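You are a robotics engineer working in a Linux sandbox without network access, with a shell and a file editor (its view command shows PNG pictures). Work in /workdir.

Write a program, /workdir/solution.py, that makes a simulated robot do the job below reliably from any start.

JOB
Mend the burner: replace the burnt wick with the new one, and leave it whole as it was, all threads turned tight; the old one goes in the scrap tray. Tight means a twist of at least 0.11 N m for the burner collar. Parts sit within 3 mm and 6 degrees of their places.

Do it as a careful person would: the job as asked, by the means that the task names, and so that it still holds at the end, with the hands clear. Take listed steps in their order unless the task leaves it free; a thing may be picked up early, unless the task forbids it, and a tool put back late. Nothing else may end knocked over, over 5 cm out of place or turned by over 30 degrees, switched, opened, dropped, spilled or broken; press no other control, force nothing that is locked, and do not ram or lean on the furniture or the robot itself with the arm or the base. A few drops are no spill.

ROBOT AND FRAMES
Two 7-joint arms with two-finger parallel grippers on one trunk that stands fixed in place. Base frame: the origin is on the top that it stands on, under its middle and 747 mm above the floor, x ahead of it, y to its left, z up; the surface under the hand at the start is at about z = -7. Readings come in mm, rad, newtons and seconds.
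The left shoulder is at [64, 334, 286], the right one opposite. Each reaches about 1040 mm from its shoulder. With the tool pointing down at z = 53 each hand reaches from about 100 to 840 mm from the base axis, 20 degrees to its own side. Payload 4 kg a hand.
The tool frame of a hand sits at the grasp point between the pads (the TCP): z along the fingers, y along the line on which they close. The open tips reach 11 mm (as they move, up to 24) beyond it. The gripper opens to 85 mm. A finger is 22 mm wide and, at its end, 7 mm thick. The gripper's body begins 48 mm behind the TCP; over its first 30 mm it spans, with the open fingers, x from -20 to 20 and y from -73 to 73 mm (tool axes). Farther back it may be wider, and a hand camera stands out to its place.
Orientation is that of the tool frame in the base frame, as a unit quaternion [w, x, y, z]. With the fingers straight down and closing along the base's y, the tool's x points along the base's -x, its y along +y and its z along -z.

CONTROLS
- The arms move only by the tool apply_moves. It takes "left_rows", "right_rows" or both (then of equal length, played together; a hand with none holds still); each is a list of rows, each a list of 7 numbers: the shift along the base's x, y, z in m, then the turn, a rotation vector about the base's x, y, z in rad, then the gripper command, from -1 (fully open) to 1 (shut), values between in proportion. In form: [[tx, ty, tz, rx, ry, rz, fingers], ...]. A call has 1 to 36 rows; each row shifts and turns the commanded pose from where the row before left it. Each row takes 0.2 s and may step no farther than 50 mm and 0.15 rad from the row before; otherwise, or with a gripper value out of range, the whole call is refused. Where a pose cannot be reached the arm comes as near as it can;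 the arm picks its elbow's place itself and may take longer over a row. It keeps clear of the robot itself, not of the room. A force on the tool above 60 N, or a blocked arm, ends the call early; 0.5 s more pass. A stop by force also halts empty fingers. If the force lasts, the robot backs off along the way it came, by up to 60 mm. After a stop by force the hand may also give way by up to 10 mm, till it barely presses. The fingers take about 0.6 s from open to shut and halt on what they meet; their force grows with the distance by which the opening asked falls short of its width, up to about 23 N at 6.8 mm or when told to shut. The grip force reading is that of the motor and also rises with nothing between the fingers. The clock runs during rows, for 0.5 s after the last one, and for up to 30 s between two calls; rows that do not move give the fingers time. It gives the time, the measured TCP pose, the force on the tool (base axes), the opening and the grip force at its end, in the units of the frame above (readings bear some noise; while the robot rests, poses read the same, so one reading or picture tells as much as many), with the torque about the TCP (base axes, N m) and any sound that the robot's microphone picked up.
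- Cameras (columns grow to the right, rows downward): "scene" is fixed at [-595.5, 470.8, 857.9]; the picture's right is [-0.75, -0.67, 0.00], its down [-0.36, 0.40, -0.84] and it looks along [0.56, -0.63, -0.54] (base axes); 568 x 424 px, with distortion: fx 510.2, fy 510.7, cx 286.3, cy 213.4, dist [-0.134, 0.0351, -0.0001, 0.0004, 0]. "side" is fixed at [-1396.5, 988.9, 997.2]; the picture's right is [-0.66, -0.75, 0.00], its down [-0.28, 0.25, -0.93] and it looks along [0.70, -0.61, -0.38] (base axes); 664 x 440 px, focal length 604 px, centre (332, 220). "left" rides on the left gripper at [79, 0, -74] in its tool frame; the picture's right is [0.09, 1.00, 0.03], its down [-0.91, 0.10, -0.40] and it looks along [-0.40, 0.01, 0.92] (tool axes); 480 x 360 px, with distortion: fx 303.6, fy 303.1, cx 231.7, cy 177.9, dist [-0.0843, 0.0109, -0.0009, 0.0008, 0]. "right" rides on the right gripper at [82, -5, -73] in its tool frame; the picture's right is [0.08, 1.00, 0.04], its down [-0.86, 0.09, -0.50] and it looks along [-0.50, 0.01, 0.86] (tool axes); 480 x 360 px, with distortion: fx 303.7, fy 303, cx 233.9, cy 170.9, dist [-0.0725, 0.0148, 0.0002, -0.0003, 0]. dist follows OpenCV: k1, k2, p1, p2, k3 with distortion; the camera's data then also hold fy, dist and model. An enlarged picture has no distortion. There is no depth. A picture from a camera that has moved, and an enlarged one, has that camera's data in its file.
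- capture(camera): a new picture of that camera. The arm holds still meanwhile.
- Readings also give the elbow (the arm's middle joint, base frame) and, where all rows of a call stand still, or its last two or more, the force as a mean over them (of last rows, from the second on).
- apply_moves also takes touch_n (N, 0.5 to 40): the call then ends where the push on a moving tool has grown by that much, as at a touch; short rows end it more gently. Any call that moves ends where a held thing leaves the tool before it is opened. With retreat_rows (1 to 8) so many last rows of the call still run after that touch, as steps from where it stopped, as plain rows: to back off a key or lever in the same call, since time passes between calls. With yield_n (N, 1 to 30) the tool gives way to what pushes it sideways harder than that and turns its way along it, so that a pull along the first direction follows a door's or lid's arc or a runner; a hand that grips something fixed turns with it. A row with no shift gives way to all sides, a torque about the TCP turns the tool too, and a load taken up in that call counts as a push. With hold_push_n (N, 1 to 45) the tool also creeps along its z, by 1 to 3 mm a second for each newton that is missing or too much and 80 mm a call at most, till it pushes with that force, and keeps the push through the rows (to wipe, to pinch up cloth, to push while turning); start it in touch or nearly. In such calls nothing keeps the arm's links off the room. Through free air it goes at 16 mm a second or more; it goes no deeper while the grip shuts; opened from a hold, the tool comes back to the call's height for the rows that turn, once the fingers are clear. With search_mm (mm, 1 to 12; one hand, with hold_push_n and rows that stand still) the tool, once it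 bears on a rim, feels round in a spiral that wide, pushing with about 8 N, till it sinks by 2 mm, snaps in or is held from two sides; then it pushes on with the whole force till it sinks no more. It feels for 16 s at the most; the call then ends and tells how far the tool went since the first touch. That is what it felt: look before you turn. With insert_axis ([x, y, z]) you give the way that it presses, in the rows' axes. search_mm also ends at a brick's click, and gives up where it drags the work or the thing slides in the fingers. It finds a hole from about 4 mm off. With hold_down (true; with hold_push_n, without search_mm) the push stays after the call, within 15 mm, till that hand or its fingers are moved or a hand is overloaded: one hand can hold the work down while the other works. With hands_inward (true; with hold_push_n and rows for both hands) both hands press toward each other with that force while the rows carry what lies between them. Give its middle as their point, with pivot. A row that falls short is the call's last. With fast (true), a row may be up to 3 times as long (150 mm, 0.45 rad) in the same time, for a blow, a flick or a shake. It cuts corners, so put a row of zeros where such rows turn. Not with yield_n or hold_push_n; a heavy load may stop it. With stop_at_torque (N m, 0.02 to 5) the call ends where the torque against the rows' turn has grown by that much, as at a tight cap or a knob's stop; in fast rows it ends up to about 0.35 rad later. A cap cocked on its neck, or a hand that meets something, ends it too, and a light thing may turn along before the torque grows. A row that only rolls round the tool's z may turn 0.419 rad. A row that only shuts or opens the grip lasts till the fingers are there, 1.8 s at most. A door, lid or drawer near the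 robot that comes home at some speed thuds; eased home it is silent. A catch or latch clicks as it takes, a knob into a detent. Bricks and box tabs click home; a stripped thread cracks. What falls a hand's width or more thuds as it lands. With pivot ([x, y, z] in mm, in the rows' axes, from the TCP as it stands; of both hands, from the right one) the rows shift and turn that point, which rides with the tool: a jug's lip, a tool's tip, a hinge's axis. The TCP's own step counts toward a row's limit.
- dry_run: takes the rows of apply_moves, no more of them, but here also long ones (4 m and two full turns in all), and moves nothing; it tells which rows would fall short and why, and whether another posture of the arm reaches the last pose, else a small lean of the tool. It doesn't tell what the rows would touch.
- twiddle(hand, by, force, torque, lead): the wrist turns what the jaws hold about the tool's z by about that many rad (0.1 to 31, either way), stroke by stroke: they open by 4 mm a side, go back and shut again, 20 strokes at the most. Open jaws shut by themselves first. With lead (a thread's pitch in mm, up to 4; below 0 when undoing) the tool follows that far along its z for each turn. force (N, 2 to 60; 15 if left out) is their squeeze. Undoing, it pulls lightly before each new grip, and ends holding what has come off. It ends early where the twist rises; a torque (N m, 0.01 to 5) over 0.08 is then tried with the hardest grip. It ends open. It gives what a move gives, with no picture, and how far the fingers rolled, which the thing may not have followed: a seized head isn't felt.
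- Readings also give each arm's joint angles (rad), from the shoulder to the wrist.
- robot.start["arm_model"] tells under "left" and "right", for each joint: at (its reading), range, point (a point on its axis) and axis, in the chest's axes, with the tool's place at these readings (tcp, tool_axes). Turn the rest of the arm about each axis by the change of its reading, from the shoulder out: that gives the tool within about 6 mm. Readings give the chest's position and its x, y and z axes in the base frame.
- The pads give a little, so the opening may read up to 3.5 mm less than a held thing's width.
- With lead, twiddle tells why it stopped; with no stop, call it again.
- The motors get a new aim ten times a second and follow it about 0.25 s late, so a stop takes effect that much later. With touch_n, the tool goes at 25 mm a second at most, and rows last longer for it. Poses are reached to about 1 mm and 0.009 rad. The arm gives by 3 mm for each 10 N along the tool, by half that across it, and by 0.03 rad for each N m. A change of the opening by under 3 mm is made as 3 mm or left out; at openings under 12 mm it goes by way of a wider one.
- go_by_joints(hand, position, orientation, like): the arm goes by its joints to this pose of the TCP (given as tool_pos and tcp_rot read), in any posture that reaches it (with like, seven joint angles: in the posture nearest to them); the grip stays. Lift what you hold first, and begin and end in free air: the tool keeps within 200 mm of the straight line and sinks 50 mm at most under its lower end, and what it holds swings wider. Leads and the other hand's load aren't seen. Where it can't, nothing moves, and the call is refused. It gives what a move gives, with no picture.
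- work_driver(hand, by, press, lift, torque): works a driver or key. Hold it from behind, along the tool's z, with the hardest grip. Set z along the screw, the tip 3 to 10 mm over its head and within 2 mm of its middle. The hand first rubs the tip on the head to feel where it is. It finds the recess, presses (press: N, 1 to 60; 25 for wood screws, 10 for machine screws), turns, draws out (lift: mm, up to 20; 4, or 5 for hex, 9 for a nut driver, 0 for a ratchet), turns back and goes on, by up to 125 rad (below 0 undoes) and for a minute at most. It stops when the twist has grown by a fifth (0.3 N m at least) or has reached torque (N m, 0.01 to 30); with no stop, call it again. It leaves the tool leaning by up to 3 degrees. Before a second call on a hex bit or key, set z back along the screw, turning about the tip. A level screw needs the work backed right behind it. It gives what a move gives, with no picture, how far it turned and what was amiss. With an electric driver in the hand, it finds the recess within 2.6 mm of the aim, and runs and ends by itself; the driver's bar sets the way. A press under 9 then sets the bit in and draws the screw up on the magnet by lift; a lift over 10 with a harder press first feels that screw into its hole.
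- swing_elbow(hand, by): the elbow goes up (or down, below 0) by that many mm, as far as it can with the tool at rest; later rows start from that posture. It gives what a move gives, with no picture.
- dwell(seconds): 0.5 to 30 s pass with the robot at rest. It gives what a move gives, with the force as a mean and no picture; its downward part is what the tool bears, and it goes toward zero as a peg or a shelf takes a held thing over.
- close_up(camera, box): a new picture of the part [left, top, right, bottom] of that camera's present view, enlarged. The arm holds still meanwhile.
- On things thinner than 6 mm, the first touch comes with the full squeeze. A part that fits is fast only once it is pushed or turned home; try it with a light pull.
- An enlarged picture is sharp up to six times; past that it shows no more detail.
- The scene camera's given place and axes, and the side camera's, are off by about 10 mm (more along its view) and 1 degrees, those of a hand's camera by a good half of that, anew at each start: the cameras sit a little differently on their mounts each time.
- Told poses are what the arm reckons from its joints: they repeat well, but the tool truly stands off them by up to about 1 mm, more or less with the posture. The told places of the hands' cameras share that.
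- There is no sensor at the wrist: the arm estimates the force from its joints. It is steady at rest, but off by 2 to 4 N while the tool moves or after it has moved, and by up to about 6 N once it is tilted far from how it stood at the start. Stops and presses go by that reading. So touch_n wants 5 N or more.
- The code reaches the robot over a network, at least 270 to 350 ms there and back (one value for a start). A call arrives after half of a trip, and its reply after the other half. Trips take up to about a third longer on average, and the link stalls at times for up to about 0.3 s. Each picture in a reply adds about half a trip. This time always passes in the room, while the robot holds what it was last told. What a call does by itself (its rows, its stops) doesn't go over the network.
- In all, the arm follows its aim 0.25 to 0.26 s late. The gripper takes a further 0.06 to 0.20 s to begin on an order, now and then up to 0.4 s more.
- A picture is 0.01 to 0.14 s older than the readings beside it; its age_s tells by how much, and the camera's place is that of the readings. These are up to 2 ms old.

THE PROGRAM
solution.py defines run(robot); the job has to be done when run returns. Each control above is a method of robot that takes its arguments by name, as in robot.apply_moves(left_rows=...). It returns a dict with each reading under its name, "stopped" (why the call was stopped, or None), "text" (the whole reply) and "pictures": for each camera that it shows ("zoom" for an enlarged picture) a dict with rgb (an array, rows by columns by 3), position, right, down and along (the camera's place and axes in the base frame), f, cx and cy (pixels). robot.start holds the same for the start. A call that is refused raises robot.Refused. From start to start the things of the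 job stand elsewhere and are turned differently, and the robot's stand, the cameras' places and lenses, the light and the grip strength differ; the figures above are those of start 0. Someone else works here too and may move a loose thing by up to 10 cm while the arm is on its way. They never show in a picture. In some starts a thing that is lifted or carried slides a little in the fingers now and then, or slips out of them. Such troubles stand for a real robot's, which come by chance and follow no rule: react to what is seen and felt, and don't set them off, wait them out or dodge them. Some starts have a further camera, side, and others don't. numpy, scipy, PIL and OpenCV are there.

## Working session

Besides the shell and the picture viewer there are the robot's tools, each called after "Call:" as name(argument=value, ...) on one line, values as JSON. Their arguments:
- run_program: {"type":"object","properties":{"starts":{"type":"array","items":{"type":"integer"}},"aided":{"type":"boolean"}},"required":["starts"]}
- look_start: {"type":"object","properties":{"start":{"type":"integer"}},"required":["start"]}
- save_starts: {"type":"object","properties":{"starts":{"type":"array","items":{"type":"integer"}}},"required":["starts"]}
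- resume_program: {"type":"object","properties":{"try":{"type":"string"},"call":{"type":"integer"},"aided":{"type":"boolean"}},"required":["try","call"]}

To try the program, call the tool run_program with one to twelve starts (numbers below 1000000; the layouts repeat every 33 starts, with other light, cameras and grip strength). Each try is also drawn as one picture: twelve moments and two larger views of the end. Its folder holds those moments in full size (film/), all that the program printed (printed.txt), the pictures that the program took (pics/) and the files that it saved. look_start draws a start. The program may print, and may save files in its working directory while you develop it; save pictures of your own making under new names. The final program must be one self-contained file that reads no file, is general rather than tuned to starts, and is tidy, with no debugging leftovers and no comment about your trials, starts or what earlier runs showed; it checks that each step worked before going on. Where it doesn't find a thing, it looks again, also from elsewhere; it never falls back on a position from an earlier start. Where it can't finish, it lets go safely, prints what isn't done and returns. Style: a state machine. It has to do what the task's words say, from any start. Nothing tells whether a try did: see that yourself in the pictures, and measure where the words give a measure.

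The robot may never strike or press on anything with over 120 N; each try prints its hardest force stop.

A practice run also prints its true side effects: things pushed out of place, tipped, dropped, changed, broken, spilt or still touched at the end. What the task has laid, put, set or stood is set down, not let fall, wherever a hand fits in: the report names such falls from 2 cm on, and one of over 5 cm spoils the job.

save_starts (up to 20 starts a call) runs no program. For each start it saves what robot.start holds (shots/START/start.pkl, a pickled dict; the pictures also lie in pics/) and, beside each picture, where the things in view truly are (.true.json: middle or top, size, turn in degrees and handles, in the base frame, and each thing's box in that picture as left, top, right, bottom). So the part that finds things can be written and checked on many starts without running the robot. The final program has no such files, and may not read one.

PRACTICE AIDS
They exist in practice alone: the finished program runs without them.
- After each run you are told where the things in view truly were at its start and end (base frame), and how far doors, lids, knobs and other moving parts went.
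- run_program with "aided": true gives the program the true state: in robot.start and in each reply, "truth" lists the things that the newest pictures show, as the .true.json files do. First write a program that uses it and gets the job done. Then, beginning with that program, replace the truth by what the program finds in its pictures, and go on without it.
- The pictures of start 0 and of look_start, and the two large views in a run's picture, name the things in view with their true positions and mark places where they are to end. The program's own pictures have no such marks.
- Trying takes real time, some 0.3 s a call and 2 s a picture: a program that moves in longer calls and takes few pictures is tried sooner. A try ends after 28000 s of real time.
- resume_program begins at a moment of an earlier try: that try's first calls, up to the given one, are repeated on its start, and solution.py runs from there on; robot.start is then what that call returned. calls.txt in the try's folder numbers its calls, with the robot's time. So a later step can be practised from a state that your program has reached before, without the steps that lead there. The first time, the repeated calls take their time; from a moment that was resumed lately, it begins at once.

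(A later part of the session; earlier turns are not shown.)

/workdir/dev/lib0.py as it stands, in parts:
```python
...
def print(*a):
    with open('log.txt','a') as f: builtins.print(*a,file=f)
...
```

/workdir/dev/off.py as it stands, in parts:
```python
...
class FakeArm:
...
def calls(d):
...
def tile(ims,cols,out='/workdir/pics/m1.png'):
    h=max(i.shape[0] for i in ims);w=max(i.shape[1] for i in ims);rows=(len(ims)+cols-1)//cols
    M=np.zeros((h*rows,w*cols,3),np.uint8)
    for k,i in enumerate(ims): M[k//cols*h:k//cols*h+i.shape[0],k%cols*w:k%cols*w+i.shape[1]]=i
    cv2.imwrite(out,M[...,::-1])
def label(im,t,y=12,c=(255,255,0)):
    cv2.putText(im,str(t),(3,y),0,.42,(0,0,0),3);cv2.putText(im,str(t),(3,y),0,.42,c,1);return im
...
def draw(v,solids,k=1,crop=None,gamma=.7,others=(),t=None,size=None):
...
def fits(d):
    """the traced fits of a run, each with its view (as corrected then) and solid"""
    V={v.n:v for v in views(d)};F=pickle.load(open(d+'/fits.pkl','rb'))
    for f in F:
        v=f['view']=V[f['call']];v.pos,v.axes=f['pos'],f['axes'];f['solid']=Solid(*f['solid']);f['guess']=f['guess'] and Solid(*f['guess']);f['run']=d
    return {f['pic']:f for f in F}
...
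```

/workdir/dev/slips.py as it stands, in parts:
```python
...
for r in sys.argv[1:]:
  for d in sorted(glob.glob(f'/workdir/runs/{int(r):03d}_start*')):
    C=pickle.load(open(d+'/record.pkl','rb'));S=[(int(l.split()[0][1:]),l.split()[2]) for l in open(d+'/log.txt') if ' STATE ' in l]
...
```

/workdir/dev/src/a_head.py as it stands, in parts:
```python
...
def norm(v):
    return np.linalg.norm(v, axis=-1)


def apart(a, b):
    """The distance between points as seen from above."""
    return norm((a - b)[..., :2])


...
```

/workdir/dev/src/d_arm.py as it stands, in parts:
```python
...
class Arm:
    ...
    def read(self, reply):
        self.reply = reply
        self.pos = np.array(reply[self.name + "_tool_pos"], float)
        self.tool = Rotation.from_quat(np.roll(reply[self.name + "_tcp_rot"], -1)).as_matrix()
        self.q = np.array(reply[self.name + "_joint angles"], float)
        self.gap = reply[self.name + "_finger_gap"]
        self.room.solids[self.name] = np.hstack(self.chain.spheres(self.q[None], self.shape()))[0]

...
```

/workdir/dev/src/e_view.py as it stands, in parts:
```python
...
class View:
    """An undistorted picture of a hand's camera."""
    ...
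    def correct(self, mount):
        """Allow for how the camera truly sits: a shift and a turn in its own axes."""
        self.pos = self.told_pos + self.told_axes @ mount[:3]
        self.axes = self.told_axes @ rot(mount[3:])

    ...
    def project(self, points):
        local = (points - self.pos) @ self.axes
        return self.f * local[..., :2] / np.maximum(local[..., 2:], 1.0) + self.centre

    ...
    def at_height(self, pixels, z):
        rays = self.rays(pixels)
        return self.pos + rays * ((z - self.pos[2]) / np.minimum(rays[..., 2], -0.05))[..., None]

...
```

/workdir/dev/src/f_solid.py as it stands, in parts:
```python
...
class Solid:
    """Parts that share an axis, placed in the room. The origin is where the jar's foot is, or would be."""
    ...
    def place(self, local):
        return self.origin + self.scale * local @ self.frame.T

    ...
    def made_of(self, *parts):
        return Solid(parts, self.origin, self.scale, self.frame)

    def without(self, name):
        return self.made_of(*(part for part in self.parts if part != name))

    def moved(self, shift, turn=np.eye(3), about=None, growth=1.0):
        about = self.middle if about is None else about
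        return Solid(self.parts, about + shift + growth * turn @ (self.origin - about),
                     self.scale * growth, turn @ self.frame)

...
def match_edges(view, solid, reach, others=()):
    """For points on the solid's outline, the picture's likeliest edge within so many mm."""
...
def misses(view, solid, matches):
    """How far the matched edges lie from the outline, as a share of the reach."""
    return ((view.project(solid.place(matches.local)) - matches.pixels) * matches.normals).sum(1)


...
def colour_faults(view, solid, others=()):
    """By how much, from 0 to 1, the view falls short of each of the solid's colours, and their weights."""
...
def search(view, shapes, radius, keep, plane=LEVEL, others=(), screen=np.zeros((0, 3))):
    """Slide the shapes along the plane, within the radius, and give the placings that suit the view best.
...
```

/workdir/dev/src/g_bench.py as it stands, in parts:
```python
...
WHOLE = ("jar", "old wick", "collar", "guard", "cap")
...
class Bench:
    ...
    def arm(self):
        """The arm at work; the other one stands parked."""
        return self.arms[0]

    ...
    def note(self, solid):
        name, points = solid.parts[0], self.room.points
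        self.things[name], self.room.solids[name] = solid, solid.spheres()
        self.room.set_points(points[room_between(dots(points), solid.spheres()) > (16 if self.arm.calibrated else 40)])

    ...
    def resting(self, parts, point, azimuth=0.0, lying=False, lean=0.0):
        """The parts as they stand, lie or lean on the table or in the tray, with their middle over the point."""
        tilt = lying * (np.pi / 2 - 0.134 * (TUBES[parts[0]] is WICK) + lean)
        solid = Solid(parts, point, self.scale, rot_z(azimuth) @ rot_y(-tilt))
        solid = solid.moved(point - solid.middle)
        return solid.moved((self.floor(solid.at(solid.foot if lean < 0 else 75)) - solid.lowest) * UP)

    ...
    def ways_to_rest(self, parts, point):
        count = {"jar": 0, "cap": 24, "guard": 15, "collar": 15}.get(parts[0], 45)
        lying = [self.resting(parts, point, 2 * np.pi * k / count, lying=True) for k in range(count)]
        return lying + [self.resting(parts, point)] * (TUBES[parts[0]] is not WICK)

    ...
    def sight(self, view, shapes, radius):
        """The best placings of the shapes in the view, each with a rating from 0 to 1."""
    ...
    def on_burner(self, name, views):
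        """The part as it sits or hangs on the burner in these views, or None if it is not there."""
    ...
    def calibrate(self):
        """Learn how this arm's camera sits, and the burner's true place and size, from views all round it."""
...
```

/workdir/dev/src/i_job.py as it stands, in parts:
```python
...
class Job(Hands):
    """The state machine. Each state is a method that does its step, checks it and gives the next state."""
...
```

View /workdir/pics/m1.png

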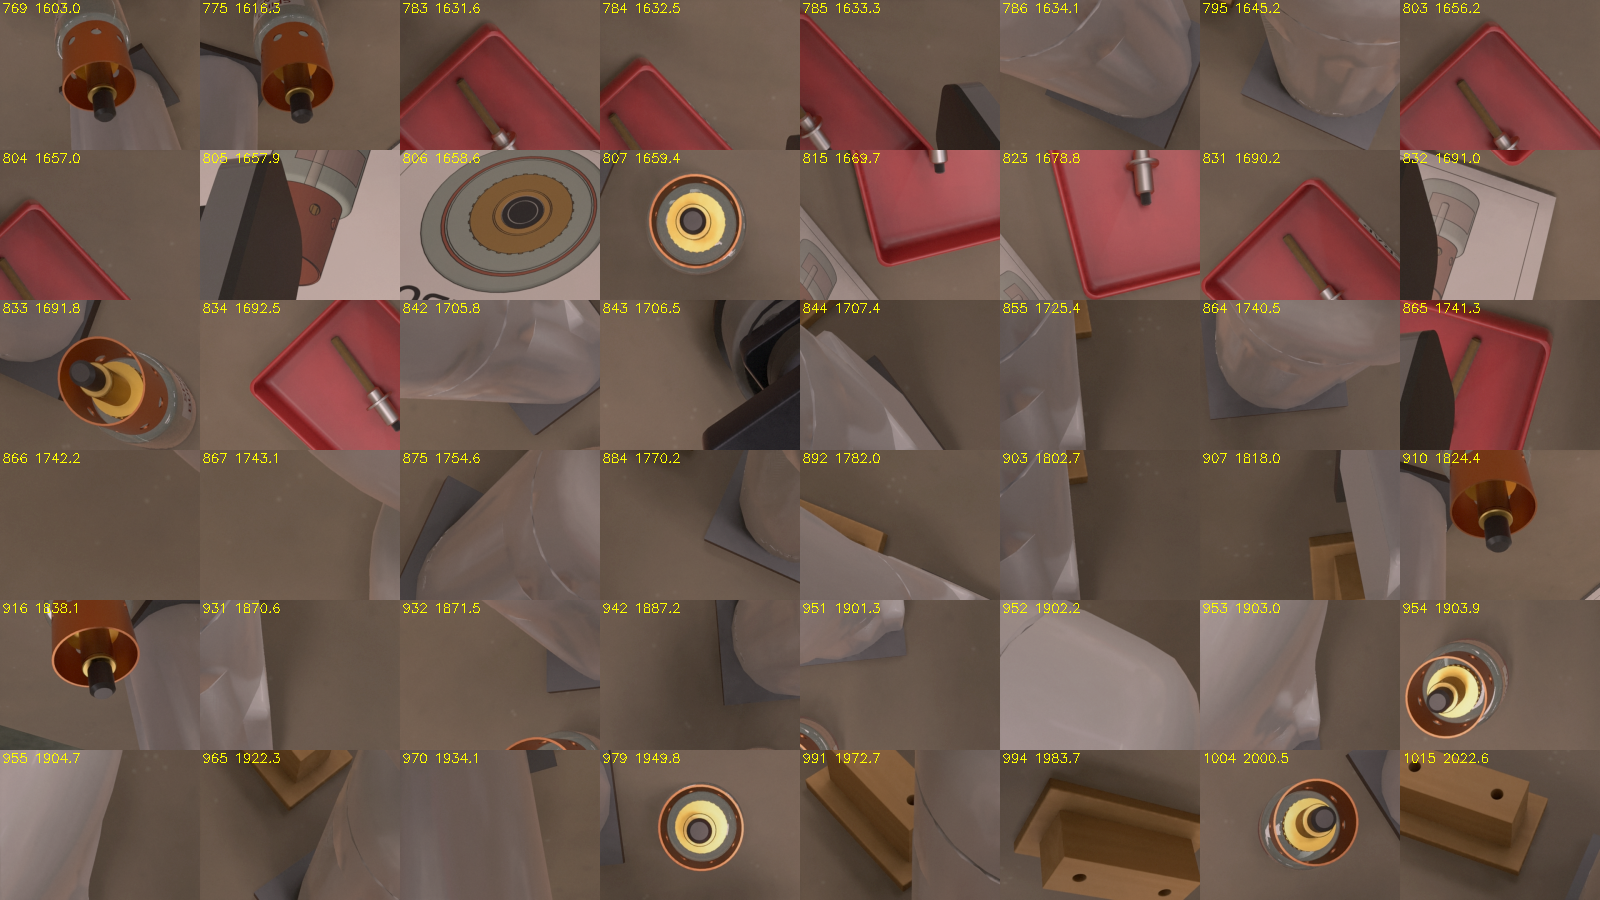

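```bash
cd /workdir && sed -n '/^class View/,/^def stereo/p' dev/src/e_view.py | head -110; sed -n '/^Matches\|^def match_edges/,/^def fit(/p' dev/src/f_solid.py; sed -n '/^def search/,$p' dev/src/f_solid.py
```

```text
class View:
    """An undistorted picture of a hand's camera."""

    def __init__(self, picture, arm):
        self.f, self.centre = picture["f"], np.array([picture["cx"], picture["cy"]])
        self.rgb = np.ascontiguousarray(picture["rgb"], np.uint8)
        self.size = np.array(self.rgb.shape[1::-1])
        if picture.get("dist") is not None:
            lens = self.matrix() * [[1, 1, 1], [1, picture["fy"] / self.f, 1], [1, 1, 1]]
            maps = cv2.initUndistortRectifyMap(lens, np.array(picture["dist"], float), None, self.matrix(),
                                               tuple(self.size.tolist()), cv2.CV_32FC1)
            self.rgb = cv2.remap(self.rgb, *maps, cv2.INTER_CUBIC, borderMode=cv2.BORDER_REPLICATE)
        self.told_pos = np.array(picture["position"], float)
        self.told_axes = rot(rotvec(np.column_stack([picture["right"], picture["down"], picture["along"]])))
        self.tcp, self.tool, self.gap = arm.pos, arm.tool, arm.gap
        self.known = {}
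        self.correct(arm.mount)

    def correct(self, mount):
        """Allow for how the camera truly sits: a shift and a turn in its own axes."""
        self.pos = self.told_pos + self.told_axes @ mount[:3]
        self.axes = self.told_axes @ rot(mount[3:])

    def matrix(self):
        return np.array([[self.f, 0, self.centre[0]], [0, self.f, self.centre[1]], [0, 0, 1.0]])

    def project(self, points):
        local = (points - self.pos) @ self.axes
        return self.f * local[..., :2] / np.maximum(local[..., 2:], 1.0) + self.centre

    def rays(self, pixels):
        flat = (pixels - self.centre) / self.f
        return flat @ self.axes[:, :2].T + self.axes[:, 2]

    def at_height(self, pixels, z):
        rays = self.rays(pixels)
        return self.pos + rays * ((z - self.pos[2]) / np.minimum(rays[..., 2], -0.05))[..., None]

    def holds(self, points, border=3):
        pixels = self.project(points)
        return ((pixels >= border) & (pixels < self.size - 1 - border)).all(-1)

    def behind_hand(self, points, margin=1.5):
        """Which points the fingers and the gripper's body hide."""
        out, tip = self.gap / 2, tip_reach(self.gap)
        boxes = np.array([[[-11, out, tip - 40], [11, out + 7, tip]], [[-11, out, tip - 58], [11, out + 14, tip - 6]],
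                          [[-18, out + 4, -70], [18, out + 30, tip - 42]], [[-20, -1, -110], [20, 66, -52]]])
        boxes = np.concatenate([boxes, np.sort(boxes * [1, -1, 1], axis=1)]) + [[-margin], [margin]]
        eye = (self.pos - self.tcp) @ self.tool
        way = (points - self.pos) @ self.tool + 1e-9
        ends = (boxes - eye) / way[..., None, None, :]
        enter, leave = ends.min(-2).max(-1), ends.max(-2).min(-1)
        return ((enter < leave) & (enter < 1) & (leave > 0)).any(-1)

    def sees(self, points, solids=()):
        seen = self.holds(points) & ~self.behind_hand(points)
        for solid in solids:
            seen &= ~solid.hides(points, self.pos)
        return seen

    def fingers(self):
        """The pixels that the hand may hide."""
        coarse = np.stack(np.meshgrid(*(np.arange(2, n, 4) for n in self.size)), -1)
        mask = self.behind_hand(self.pos + 500 * self.rays(coarse), margin=4).astype(np.uint8)
        return cv2.resize(mask, tuple(self.size.tolist()), interpolation=cv2.INTER_NEAREST) > 0

    def sample(self, image, points):
        pixels = np.clip(self.project(points) + 0.5, 0, self.size - 1).astype(int)
        return image[pixels[..., 1], pixels[..., 0]]

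    def tint(self, name, per_mm):
        """How much each pixel has of a colour, from 0 to 1. Light and dark are meant against what lies close by."""
        key = name, round(2 * np.log2(per_mm))
            r, g, b = np.log(cv2.GaussianBlur(self.rgb.astype(np.float32), (0, 0), 0.6) + 5).transpose(2, 0, 1)
            if name == "rust":
                image = ramp(r - g, 0.3, 0.5) * ramp(g - b, 0.08, 0.25)
            elif name == "red":
                image = ramp(r - g - 0.8 * np.maximum(g - b, 0), -0.2, 0.8)
            elif name == "brass":
                image = ramp(g - b, 0.35, 0.6) * ramp(r - g, 0.7, 0.5)
            elif name == "light":
                image = ramp(b - backdrop(b, 45 * per_mm), 0.08, 0.35) * ramp(np.abs(r - b), 0.6, 0.4)
            elif name == "dark":
                image = ramp(backdrop(r, 45 * per_mm) - r, 0.1, 0.4)
            else:
                smooth = cv2.GaussianBlur(g, (0, 0), 1.5 * per_mm)
                image = ramp(ndimage.morphological_gradient(smooth, int(8 * per_mm) | 1), 0.2, 0.08)
            image[[0, -1]] = image[:, [0, -1]] = 0
            self.known[key] = image

    def slopes(self, blur):
        """The slopes of brightness and two colour differences, and how steep a real edge is at least."""
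        level = max(0, round(2 * np.log2(max(blur, 0.1) / 0.8)))
        if level not in self.known:
            tone = np.sqrt(self.rgb + np.float32(12)) @ np.float32([[.33, .9, .3], [.34, -.9, .3], [.33, 0, -.6]])
            gy, gx = np.gradient(cv2.GaussianBlur(tone, (0, 0), 0.8 * 2 ** (level / 2)), axis=(0, 1))
            grain = np.sqrt(np.percentile((gx ** 2 + gy ** 2)[::3, ::3].sum(2), 30))
            self.known[level] = gx, gy, 2.5 * grain + 0.01 / 2 ** (level / 2)
        return self.known[level]

    def directions(self, blur):
        """For each pixel a complex number: its angle is twice the edge normal's, its size near 1 on a clear edge."""
        gx, gy, noise = self.slopes(blur / 2)
        both = np.dstack([(gx ** 2 - gy ** 2).sum(2), 2 * (gx * gy).sum(2)])
        both /= (gx ** 2 + gy ** 2).sum(2, keepdims=True) + 2 * noise ** 2
        field = cv2.GaussianBlur(both, (0, 0), blur) @ np.complex64([1, 1j])
        field[[0, -1]] = field[:, [0, -1]] = field[self.fingers()] = 0
        return field
Matches = collections.namedtuple("Matches", "local normals pixels sure sought")


def freedom(shifts=(), turns=(), growth=0.0):
    """The changes that a fit may make, each about as large as it is expected to be."""
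    rows = [[*v, 0, 0, 0, 0] for v in shifts] + [[0, 0, 0, *v, 0] for v in turns]
    return np.array(rows + [[0] * 6 + [growth]] * (growth > 0), float)


def match_edges(view, solid, reach, others=()):
    """For points on the solid's outline, the picture's likeliest edge within so many mm."""
    per_mm = view.f / norm(solid.middle - view.pos)
    span = max(reach * per_mm, 1.6)
    local, normals = solid.outline(view, max(0.7, 2 / per_mm))
    seen = view.sees(solid.place(local), others)
    local, normals = local[seen], normals[seen]
    if not seen.any():
        return Matches(local, normals, normals, np.zeros(0), len(seen))
    pixels = view.project(solid.place(local))
    offsets = np.linspace(-1.25 * span, 1.25 * span, 21)
    places = (pixels[:, None] + normals[:, None] * offsets[:, None]).astype(np.float32)
    gx, gy, noise = view.slopes(span / 5)
    gx, gy = (cv2.remap(g, places, None, cv2.INTER_CUBIC) for g in (gx, gy))
    nx, ny = normals.T[:, :, None, None]
    edge = np.sqrt(np.maximum(((gx * nx + gy * ny) ** 2 - 2 * (gx * ny - gy * nx) ** 2).sum(2), 0))
    before, here, after = edge[:, :-2], edge[:, 1:-1], edge[:, 2:]
    sure = np.where((here > before) & (here >= after), here ** 2 / (here ** 2 + noise ** 2), 0)
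    best = np.arange(len(local)), (sure * here ** 0.3 * np.exp(-(offsets[1:-1] / span) ** 2)).argmax(1)
    part = 0.5 * (after - before)[best] / np.maximum((2 * here - before - after)[best], 1e-9)
    found = offsets[1:-1][best[1]] + np.clip(part, -0.5, 0.5) * span / 8
    return Matches(local, normals / span, pixels + normals * found[:, None], sure[best], len(seen))


def misses(view, solid, matches):
    """How far the matched edges lie from the outline, as a share of the reach."""
    return ((view.project(solid.place(matches.local)) - matches.pixels) * matches.normals).sum(1)


def settle(errors, x, weights, rounds=3):
    """Robust least squares; each unknown is expected to lie within about 1 of zero."""
    for _ in range(rounds):
        now = errors(x)
        slopes = np.array([(errors(x + 1e-3 * way) - now) / 1e-3 for way in np.eye(len(x))])
        trust = weights / (1 + (now / 0.45) ** 2) ** 2
        x = x - np.linalg.solve((slopes * trust) @ slopes.T + np.eye(len(x)), (slopes * trust) @ now + x)
    return x


def fit(solid, views, free, reaches=(3, 2, 1.2, 0.8, 0.6), others=(), in_view=0.3):
def search(view, shapes, radius, keep, plane=LEVEL, others=(), screen=np.zeros((0, 3))):
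    """Slide the shapes along the plane, within the radius, and give the placings that suit the view best.

    The other solids may hide a part of a shape; no shape is sought behind the points of the screen.
    """
    centre, wide = shapes[0].middle, radius > 50
    distance = norm(centre - view.pos)
    per_mm = view.f / distance
    step = max(1.6 / per_mm, min(radius / 15, 2.5))
    field, random = view.directions(0.6 * step * per_mm), np.random.default_rng(0)
    line = np.arange(-(radius // step), radius // step + 1) * step
    shifts = np.stack(np.meshgrid(line, line), -1).reshape(-1, 2) @ plane
    shifts = shifts[(norm(shifts) <= radius) & view.holds(centre + shifts, -25 * per_mm)]
    shifts = shifts[cKDTree(view.project(screen)).query(view.project(centre + shifts))[0] > 20 * per_mm]
    tiles = np.round(shifts[:, :2] / (0.36 * distance)) @ [1, 1000]
    found = []
    for tile, shape in itertools.product(np.unique(tiles), shapes):
        tried = shifts[tiles == tile]
        there = shape.moved(tried.mean(0))
        local, normals = there.outline(view, step)
        order = random.permutation(np.flatnonzero(view.sees(there.place(local), others) | wide))
        if len(order) < 8:
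            continue
        edges, wanted = shape.place(local[order]), (normals[order] @ [1, -1j]) ** 2
        skin = [(view.tint(tint, per_mm), weight, shape.place(random.permutation(patch)))
                for tint, weight, patch in (there.skin(view) if wide else [])]
        for count, share in ((2, 0.05), (8, 0.03), (40, 0)):
            score = (view.sample(field, edges[:4 * count] + tried[:, None]) * wanted[:4 * count]).real.mean(1)
            for image, weight, patch in skin:
                score += weight * view.sample(image, patch[:count] + tried[:, None]).mean(1)
            best = np.argsort(-score)[:int(share * (len(tried) + 1000)) + 12]
            score, tried = score[best], tried[best]
        found += zip(score, itertools.repeat(shape), tried)
    chosen = []
    for _, shape, shift in sorted(found, key=lambda entry: -entry[0]):
        rivals = [c for c in chosen if wide or shape.scale == c.scale and shape.axis @ c.axis > 0.7]
        if all(norm(shape.middle + shift - c.middle) > (40 if wide else 3) for c in rivals):
            chosen.append(shape.moved(shift))
            if len(chosen) == keep:
                break
    return chosen


def calibrate(views, solids, burner, doubt):
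    """How the camera truly sits, and where the burner stands, from its outlines as fitted in single views.

    Also gives how many mm the outlines are then still off.
    """
    matches = [match_edges(view, solid, 0.7) for view, solid in zip(views, solids)]
    sure = [m.sure * np.exp(-(misses(view, solid, m) / 0.5) ** 2) for view, solid, m in zip(views, solids, matches)]
    weights = np.concatenate([12 * s / s.sum() for s in sure])
    free, spread = freedom(doubt * np.eye(3), growth=doubt / 200), np.array([4, 4, 12, 0.008, 0.008, 0.008])

    def errors(x):
        moved = burner.changed(x[:4] @ free)
        for view in views:
            view.correct(x[4:] * spread)
        return np.concatenate([misses(view, moved, m) for view, m in zip(views, matches)])

    x = settle(lambda trial: errors(trial) / 100, np.zeros(10), weights * 100 ** 2, rounds=4)
    return x[4:] * spread, burner.changed(x[:4] @ free), 0.7 * np.sqrt(np.average(errors(x) ** 2, weights=weights))
```

```bash
cd /workdir && ls runs/053_start114/pics | sed -n '1,12p'; cat runs/053_start114/pics/000_left.json; f=$(ls runs/053_start114/pics/*zoom.json | head -1); cat $f; grep -h " on " runs/05[12]_*/log.txt runs/04[45]_*/log.txt runs/03[578]_*/log.txt | grep guard | awk '{print $4}' | sort | head -40 | tr '\n' ' '
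```

```text
000_left.json
000_left.png
000_right.json
000_right.png
000_scene.json
000_scene.png
000_side.json
000_side.png
015_left.json
015_left.png
017_left.json
017_left.png
{"position": [376.0, -46.1, 433.4], "right": [0.0824, 0.9946, 0.0627], "down": [0.8981, -0.1014, 0.4279], "along": [0.432, 0.0211, -0.9016], "f": 323.7, "cx": 242.6, "cy": 179.9, "fy": 323.2, "dist": [-0.099, 0.023, -0.0008, -0.0, 0], "model": "radial", "age_s": 0.051}{"position": [314.8, 20.9, 587.3], "right": [-0.9951, 0.0814, 0.0563], "down": [0.0957, 0.9367, 0.3367], "along": [-0.0253, 0.3404, -0.9399], "f": 1750.2, "cx": 640.2, "cy": 318.6, "age_s": 0.049}0.17 0.24 0.24 0.30 0.67 0.70 0.73 0.76 0.79 0.79 0.79 0.80 0.80 0.80 0.80 0.81 0.81 0.81 0.81 0.81 0.82 0.82 0.82 0.82 0.82 0.82 0.82 0.82 0.82 0.83 0.83 0.83 0.83 0.83 0.83 0.83 0.83 0.84 0.84 0.84 
```

Call:
save_starts(starts=[114])

```text
shots/114: start.pkl, pics/000_scene.true.json, pics/000_right.true.json, pics/000_left.true.json, pics/000_side.true.json
```

```bash
cd /workdir && cat > dev/o_unaided.py <<'EOF'
"""views of an unaided run (no record): uviews(run dir, start) -> {call: View}; needs shots/START/start.pkl"""
exec(open('/workdir/dev/off.py').read())
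import types
def uviews(d,s,hand='left',gap=85):
    st=pickle.load(open(f'/workdir/shots/{s}/start.pkl','rb'));v0=View(st['pictures'][hand],FakeArm(st,hand))
    R=v0.axes.T@v0.tool;t=(v0.tcp-v0.pos)@v0.axes
    L=[l.split() for l in open(d+'/calls.txt')];P=[l for l in L if l[3] in('capture','close_up')]
    pics=sorted((f for f in glob.glob(d+'/pics/*.png') if not os.path.basename(f).startswith('000_')),key=lambda f:int(os.path.basename(f).split('_')[0]))
    out={}
    for l,f in zip(P,pics):
        def make(f=f):
            p=json.load(open(f[:-3]+'json'));p['rgb']=cv2.imread(f)[...,::-1];A=np.column_stack([p['right'],p['down'],p['along']])
            return View(p,types.SimpleNamespace(pos=p['position']+A@t,tool=A@R,gap=gap,mount=np.zeros(6)))
        out[int(l[0])]=(l[3],make)
    return out
EOF
cat > /tmp/o1.py <<'EOF'
exec(open('/workdir/dev/o_unaided.py').read())
U=uviews('/workdir/runs/053_start114',114)
Z=[n for n in U if U[n][0]=='close_up' and 36<n<110];print(Z)
ims=[label(cv2.resize(U[n][1]().rgb,(160,120)),n) for n in Z]+[label(cv2.resize(U[n][1]().rgb,(160,120)),n) for n in U if U[n][0]=='close_up' and 700<n<780]
tile(ims,8)
EOF
python /tmp/o1.py
```

```text
[50, 53, 56, 59, 62, 67, 73, 76, 79, 82, 97]
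```

View /workdir/pics/m1.png

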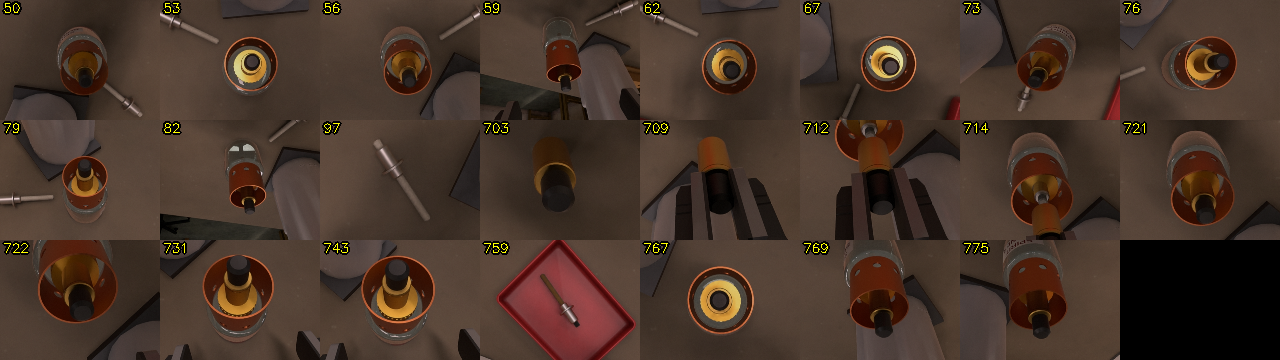

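```bash
cd /workdir && cat > /tmp/o2.py <<'EOF'
exec(open('/workdir/dev/o_unaided.py').read())
U=uviews('/workdir/runs/053_start114',114)
st=pickle.load(open('/workdir/shots/114/start.pkl','rb'))
job=Job(types.SimpleNamespace(start=st,Refused=KeyError));job.scale=0.93;job.room.table=25-35*.93
b=job.resting(WHOLE,np.array([91,-219,0.]));vs=[];ss=[]
for n in (50,53,56,59,62,67,73,76,79,82):
    v=U[n][1]();r,s=job.sight(v,[b.moved(0,np.eye(3),growth=z/b.scale) for z in np.arange(.8,1.2,.04)],42)[0];vs.append(v);ss.append(s)
m,b,e=calibrate(vs,ss,b,20);print(m,b.origin,b.scale,e)
job.arm.calibrated=True;job.scale=b.scale;job.room.table=b.origin[2]
def V(n): v=U[n][1]();v.correct(m);return v
b=b.made_of('jar','new wick','collar','guard','cap')
r,b=job.sight(V(767),[b],25)[0];print(r,b.origin);job.note(b)
def trace(*a): print(a[0],'%.2f'%a[3],a[4],a[5]); global last; last=a[2]
ims=[]
for ns in ((769,),(775,),(769,775),(910,),(916,),(910,916)):
    for name in('guard','cap'):
        print(ns,name,end=' ');job.on_burner(name,[V(n) for n in ns])
        if name=='guard' and len(ns)==2: ims+=[draw(V(n),[last],others=[b.without(name)],t=str(n)) for n in ns]
tile(ims,2)
pickle.dump((m,b.origin,b.scale),open('/tmp/cal114.pkl','wb'))
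EOF
python /tmp/o2.py
```

```text
[-8.1  -3.99  9.48  0.    0.01 -0.  ] [  92.15 -219.32   -8.09] 0.9416641050469093 0.6821898812575073
0.6659389967727638 [  92.16 -219.76   -8.09]
(769,) guard on 0.91 [-0.7  -0.34  0.12] 0.01021289155430544
(769,) cap on 0.83 [-0.04 -0.83  0.5 ] 0.0018262795016655135
(775,) guard on 0.86 [ 0.57 -2.85  0.45] 0.005885563325204676
(775,) cap on 0.82 [ 0.93 -3.25  1.02] 0.015101187493402645
(769, 775) guard on 0.49 [-0.5   0.    0.42] 0.013172091329560397
(769, 775) cap on 0.61 [-0.2  -1.19  0.14] 0.004131617785692325
(910,) guard on 0.91 [ 0.41 -2.67  0.11] 0.006535348695727186
(910,) cap on 0.83 [ 0.7  -3.    0.76] 0.013505672301761364
(916,) guard on 0.96 [-0.96 -0.    0.24] 0.0075766353270144155
(916,) cap on 0.84 [-0.33 -0.66  0.43] 0.004706802596559865
(910, 916) guard on 0.65 [-0.76  0.11  0.39] 0.010330969799704631
(910, 916) cap on 0.63 [-0.5  -0.78  0.22] 0.005368701434310245
```

View /workdir/pics/m1.png

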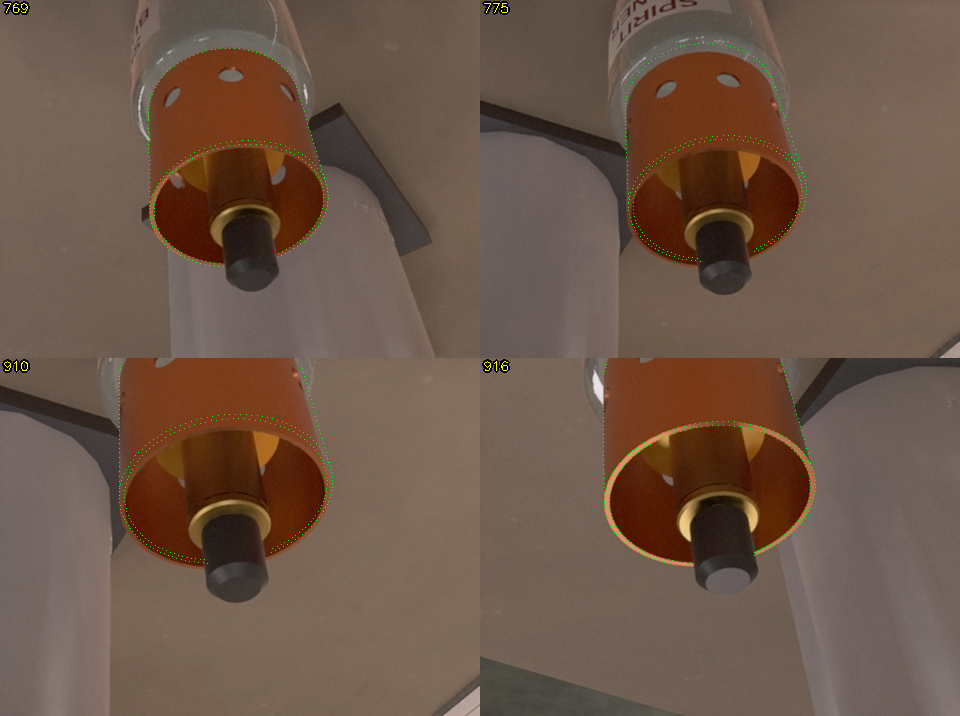

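```bash
cd /workdir && python - <<'EOF'
import glob,re,numpy as np,collections
for name in('guard','collar','cap'):
  T=collections.defaultdict(list);F=collections.defaultdict(list)
  for f in sorted(glob.glob('runs/0[45]*_start*/log.txt')+glob.glob('runs/03[5-9]*_start*/log.txt')):
    for l in open(f):
        m=re.search(r'#(\d+) +see %s (\d) \[.*?\] (\d\.\d\d) err \[(.*?)\].* (d\d+)'%name,l)
        if m:
            e=np.hypot(*np.array(m[4].split(),float)[:2]);(T if e<5 else F)[f.split('/')[1].replace('start','')].append(float(m[3]))
  print(name,'true',sorted((min(v),k) for k,v in T.items())[:9]);print('false',sorted(((max(v),k) for k,v in F.items()),reverse=True)[:9])
EOF
grep -h " cal " runs/0[345]*/log.txt | sed 's/.*rms \([0-9.]*\).*/\1/' | sort | tail -25 | tr '\n' ' '
cat > /tmp/o3.py <<'EOF'
exec(open('/workdir/dev/o_unaided.py').read())
U=uviews('/workdir/runs/053_start114',114);m,o,S=pickle.load(open('/tmp/cal114.pkl','rb'))
st=pickle.load(open('/workdir/shots/114/start.pkl','rb'))
job=Job(types.SimpleNamespace(start=st,Refused=KeyError));job.scale=S;job.room.table=o[2];job.arm.calibrated=True
job.note(Solid(('jar','new wick','collar','cap'),o,S))
def V(n): v=U[n][1]();v.correct(m);return v
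ims=[]
for n in (892,903,907,965,991,994):
    v=V(n);c=v.at_height(v.size/2,o[2]+23)
    r,s=job.sight(v,job.ways_to_rest(('guard',),c),25)[0];print(n,r,s.middle,colour_faults(v,s));ims.append(draw(v,[s],t='%d %.2f'%(n,r),k=.7))
tile(ims,3)
EOF
python /tmp/o3.py; grep -n "SKIN\|def skin" -A12 dev/src/f_solid.py | head -50
```

```text
guard true [(0.23, '042_102'), (0.31, '036_20'), (0.33, '038_64'), (0.41, '045_0'), (0.47, '052_1'), (0.5, '045_14'), (0.55, '045_10'), (0.55, '045_25'), (0.57, '051_6')]
false [(0.94, '051_14'), (0.94, '035_13'), (0.84, '043_80'), (0.58, '045_32'), (0.56, '045_14'), (0.54, '051_15'), (0.53, '036_20'), (0.49, '042_102'), (0.45, '045_0')]
collar true [(0.07, '035_13'), (0.32, '036_30'), (0.34, '052_23'), (0.61, '044_64'), (0.61, '052_12'), (0.62, '036_28'), (0.62, '052_11'), (0.64, '052_21'), (0.66, '044_86')]
false [(0.9, '051_14'), (0.9, '035_13'), (0.75, '036_11'), (0.64, '051_5'), (0.57, '036_28'), (0.4, '045_25'), (0.13, '044_67'), (0.08, '035_24')]
cap true [(0.65, '044_67'), (0.66, '045_25'), (0.66, '052_21'), (0.68, '052_26'), (0.7, '052_16'), (0.71, '035_16'), (0.72, '038_84'), (0.72, '052_12'), (0.73, '051_18')]
false [(0.92, '035_13'), (0.55, '036_11'), (0.48, '045_14'), (0.4, '045_8'), (0.32, '051_8'), (0.2, '044_67'), (0.07, '045_25')]
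0.26 0.26 0.26 0.27 0.27 0.27 0.28 0.28 0.29 0.29 0.30 0.30 0.30 0.33 0.33 0.33 0.34 0.34 0.35 0.36 0.37 0.38 0.41 0.49 0.50 892 0.381411939128356 [  -5.06 -380.29   14.93] [[1. ]
 [0.6]]
903 0.4155014719546115 [  -8.17 -376.17   14.93] [[1. ]
 [0.6]]
907 0.4375797850304884 [  -0.62 -392.52   14.93] [[0.77]
 [0.6 ]]
965 0.5078607693848332 [  49.69 -416.09   14.93] [[0.6]
 [0.6]]
991 0.476428912506734 [  58.05 -445.31   14.93] [[0.31]
 [0.6 ]]
994 0.3942153600405102 [  46.53 -440.1    14.93] [[0.18]
 [0.6 ]]
107:    def skin(self, view):
108-        """Each telling colour, its weight, and points (in the solid's frame) that have it and face the view."""
109-        ring = np.array([heading(angle) for angle in np.arange(20) * np.pi / 10])
110-        patches = []
111-        for tube, (tint, weight) in (pair for part in self.parts for pair in TINTS[part].items()):
112-            a, b, r, bore, _ = self.tubes[tube]
113-            levels = np.linspace(a, b, 9)[1:-1]
114-            faces = [(ring * r + UP * z, ring) for z in levels]
115-            if r - bore < 2:
116-                faces += [(ring * bore + UP * z, -ring) for z in levels]
117-            else:
118-                faces += [(ring * (r + bore) / 2 + UP * z, ring * 0 + UP * side) for z, side in ((a, -1), (b, 1))]
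119-            local, outward = np.concatenate(faces, axis=1)
```

View /workdir/pics/m1.png

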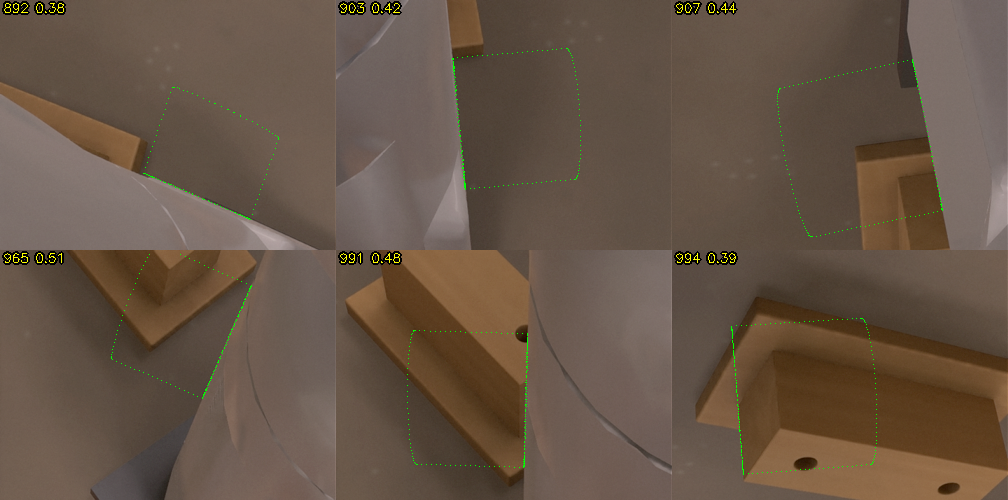

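```bash
cd /workdir && sed -n '/def outline/,/def skin/p' dev/src/f_solid.py; grep -n "FITS\|fits" dev/trace.py | head; python - <<'EOF'
import pickle
F=pickle.load(open('/workdir/runs/052_start23/fits.pkl','rb'));print({k:(v if k not in('pos','axes','solid','guess') else '..') for k,v in F[70].items()})
EOF
ls runs | sed 's/_.*//' | uniq -c | tail -20 | tr '\n' ' '
```

```text
    def outline(self, view, spacing):
        """Points (in the solid's frame) on the edges that face the view, and their normals in the picture."""
        eye = self.local(view.pos)
        points, tangents = [], []
        for a, b, r, bore, c in self.tubes.values():
            rings = [(r, a + c), (r, b - c)] + [(bore, a), (bore, b)] * (bore > 0) + [(r - c, b)] * (c > 0.8)
            for radius, z in rings:
                angle = np.linspace(0, 2 * np.pi, int(2 * np.pi * radius / spacing) + 1, endpoint=False) + z
                points.append(np.column_stack([radius * np.cos(angle), radius * np.sin(angle), z + 0 * angle]))
                tangents.append(np.column_stack([-np.sin(angle), np.cos(angle), 0 * angle]))
            if norm(eye[:2]) > r:
                count = int((b - a) / spacing * norm(unit(eye - UP * b)[:2]))
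                for side in (-1, 1):
                    edge = r * heading(azimuth_of(eye) + side * np.arccos(r / norm(eye[:2])))
                    points.append(edge + np.linspace(a + c, b - c, count + 2)[1:-1, None] * UP)
                    tangents.append(np.tile(UP, (count, 1)))
        points, tangents = np.vstack(points), np.vstack(tangents)
        seen = ~self.hides(self.place(points), view.pos)
        points, tangents = points[seen], tangents[seen]
        along = unit(view.project(self.place(points + 0.1 * tangents)) - view.project(self.place(points)))
        return points, along[:, ::-1] * [1, -1]

    def skin(self, view):
19:FITS=[]
22:    FITS.append(dict(kind=kind,call=len(REC.calls)-1,pic=NPIC[0],pos=v.pos,axes=v.axes,solid=p(s),guess=g and p(g),u=u,truth=REC.T.get(TN[s.parts[0]])));pickle.dump(FITS,open('fits.pkl','wb'))
{'kind': 'examine', 'call': 549, 'pic': 71, 'pos': '..', 'axes': '..', 'solid': '..', 'guess': '..', 'u': np.float64(0.42100183803938196), 'truth': {'name': 'burner collar', 'centre': [150.0, -111.0, 4.0], 'size': [30.0, 30.0, 13.0], 'yaw': 155.0, 'tilt': 180, 'foot_top_z': [-3.0, 10.0]}}
     10 034      12 035      10 036      12 037      12 038      12 039       1 040       1 041       1 042       6 043       8 044      12 045       1 046       1 047       1 048       1 049       1 050      12 051      12 052      12 053 
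```

```bash
cd /workdir && cat > /tmp/o4.py <<'EOF'
exec(open('/workdir/dev/off.py').read())
out=[]
for r in sys.argv[2:]:
  for d in sorted(glob.glob(f'/workdir/runs/{int(r):03d}_start*')):
    try: F=fits(d)
    except Exception as e: print(d,e);continue
    for f in F.values():
        s,v=f['solid'],f['view']
        if not f['truth'] or (s.parts[0]=='jar' and f['u']>0.5 and f['pic']%4): continue
        m=match_edges(v,s,0.6)
        if len(m.sure)<10: continue
        g=m.sure*np.exp(-(misses(v,s,m)/0.7)**2);px=v.project(s.place(m.local));per=v.f/norm(s.middle-v.pos)
        w=1/cKDTree(px).query_ball_point(px,1.2*max(.7*per,2),return_length=True)
        e=apart(s.middle,np.array(f['truth']['centre']))
        out.append((f['kind'],s.parts[0],bool(s.upright),e,f['u'],f['u']*np.average(g,weights=w)/max(g.mean(),1e-6),d.split('/')[-1].replace('start','')[1:]+'d%d'%f['pic'],f['pic']))
pickle.dump(out,open(sys.argv[1],'wb'))
EOF
(python /tmp/o4.py /tmp/a.pkl 44 45 42 43 & python /tmp/o4.py /tmp/b.pkl 51 52; wait) 2>&1 | tail -5
python - <<'EOF'
import pickle,collections
O=pickle.load(open('/tmp/a.pkl','rb'))+pickle.load(open('/tmp/b.pkl','rb'));G=collections.defaultdict(list)
for k,n,up,e,u,w,t,p in O:
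    if k=='examine' and (e<5 or e>30) and not t.startswith('51_14'): G[n[-4:],up,e<5].append((w,u,t))
for k in sorted(G):
    v=sorted(G[k],reverse=not k[2]);print(*k,len(v),*['%.2f(%.2f):%s'%x for x in v[:5]],'| old',sorted((round(float(x[1]),2) for x in v),reverse=not k[2])[:4])
G=collections.defaultdict(list)
for k,n,up,e,u,w,t,p in O:
    if k!='examine' and e<5: G[k,n[-4:]].append((w,u,t))
for k in sorted(G):
    v=sorted(G[k]);print(*k,len(v),*['%.2f(%.2f):%s'%x for x in v[:5]])
EOF
```

```text
cap False False 199 0.35(0.30):45_14d125 0.34(0.30):51_8d37 0.33(0.23):45_14d239 0.33(0.30):45_8d94 0.32(0.35):45_14d257 | old [0.35, 0.33, 0.33, 0.32]
cap False True 35 0.70(0.67):44_67d135 0.72(0.65):44_67d118 0.72(0.66):45_25d113 0.73(0.66):52_21d83 0.73(0.71):52_21d88 | old [0.65, 0.65, 0.65, 0.66]
cap True False 143 0.47(0.47):45_14d265 0.47(0.48):45_14d261 0.44(0.44):45_14d255 0.44(0.46):45_14d236 0.43(0.47):45_14d263 | old [0.48, 0.47, 0.47, 0.46]
cap True True 89 0.68(0.68):52_26d25 0.69(0.70):52_16d42 0.73(0.72):52_12d97 0.73(0.73):51_18d35 0.74(0.74):45_10d111 | old [0.68, 0.7, 0.72, 0.73]
jar True False 227 0.23(0.22):45_10d1 0.22(0.20):52_11d9 0.22(0.20):51_11d9 0.21(0.23):51_7d1 0.21(0.21):45_2d89 | old [0.23, 0.22, 0.21, 0.21]
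jar True True 1107 0.26(0.24):51_22d72 0.26(0.27):52_6d60 0.27(0.31):45_3d45 0.29(0.30):52_6d86 0.31(0.31):51_9d9 | old [0.24, 0.27, 0.3, 0.3]
llar False False 338 0.46(0.47):51_5d344 0.41(0.38):51_5d265 0.41(0.42):51_5d345 0.40(0.48):51_5d167 0.40(0.41):51_5d447 | old [0.64, 0.61, 0.52, 0.5]
llar False True 81 0.68(0.69):51_5d81 0.68(0.69):51_5d83 0.69(0.69):52_23d85 0.70(0.70):52_23d83 0.73(0.73):44_64d92 | old [0.69, 0.69, 0.69, 0.69]
llar True False 47 0.41(0.41):51_5d169 0.40(0.41):51_5d441 0.40(0.39):51_5d368 0.39(0.40):51_5d240 0.36(0.36):51_5d446 | old [0.41, 0.41, 0.4, 0.39]
llar True True 177 0.33(0.34):52_23d75 0.36(0.36):52_23d67 0.42(0.42):52_23d71 0.61(0.61):44_64d101 0.61(0.61):52_12d70 | old [0.34, 0.36, 0.42, 0.61]
uard False False 58 0.45(0.43):51_15d92 0.44(0.58):45_32d107 0.44(0.51):51_15d54 0.42(0.50):51_15d84 0.41(0.37):45_25d90 | old [0.58, 0.56, 0.54, 0.51]
uard False True 177 0.21(0.23):42_102d91 0.38(0.41):45_0d139 0.39(0.40):42_102d94 0.40(0.44):42_102d88 0.41(0.43):45_0d130 | old [0.23, 0.4, 0.41, 0.43]
uard True False 3 0.84(0.84):43_80d78 0.06(0.06):51_8d124 0.05(0.05):51_7d68 | old [0.84, 0.06, 0.05]
uard True True 139 0.55(0.59):45_25d102 0.69(0.71):51_6d134 0.73(0.75):44_64d103 0.74(0.74):44_80d37 0.74(0.76):45_32d120 | old [0.59, 0.71, 0.71, 0.74]
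wick False False 632 0.46(0.30):52_1d5 0.40(0.28):45_0d10 0.39(0.37):44_102d6 0.38(0.36):42_102d5 0.37(0.31):52_17d378 | old [0.37, 0.36, 0.35, 0.34]
wick False True 424 0.13(0.12):51_8d76 0.19(0.17):44_80d9 0.29(0.29):44_82d17 0.31(0.29):52_16d25 0.32(0.31):51_6d102 | old [0.12, 0.17, 0.29, 0.29]
wick True False 1 0.06(0.07):45_10d49 | old [0.07]
held cap 183 0.38(0.38):44_67d120 0.66(0.69):43_67d99 0.67(0.68):43_67d100 0.67(0.68):44_80d31 0.68(0.69):52_23d144
held llar 382 0.72(0.69):44_64d94 0.74(0.74):43_80d85 0.74(0.73):52_23d80 0.75(0.74):43_80d193 0.75(0.73):43_80d174
held uard 259 0.62(0.67):45_32d133 0.63(0.67):45_25d101 0.66(0.64):45_14d111 0.68(0.65):45_8d211 0.69(0.69):45_25d97
held wick 284 0.29(0.31):51_6d80 0.30(0.39):51_8d85 0.34(0.39):51_6d82 0.36(0.48):51_8d86 0.38(0.36):52_1d51
on cap 94 0.27(0.27):51_8d25 0.68(0.69):45_15d46 0.69(0.69):45_15d52 0.70(0.71):45_15d43 0.70(0.71):52_16d113
on llar 108 0.73(0.72):45_10d81 0.76(0.78):43_80d87 0.79(0.78):45_10d75 0.79(0.78):44_67d77 0.80(0.78):52_6d87
on uard 87 0.24(0.24):51_15d44 0.67(0.67):51_19d108 0.72(0.73):52_6d104 0.75(0.76):45_8d209 0.77(0.86):44_72d136
on wick 50 0.69(0.68):52_21d54 0.69(0.71):43_90d47 0.69(0.70):51_9d60 0.70(0.69):45_25d64 0.70(0.71):43_86d51
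```

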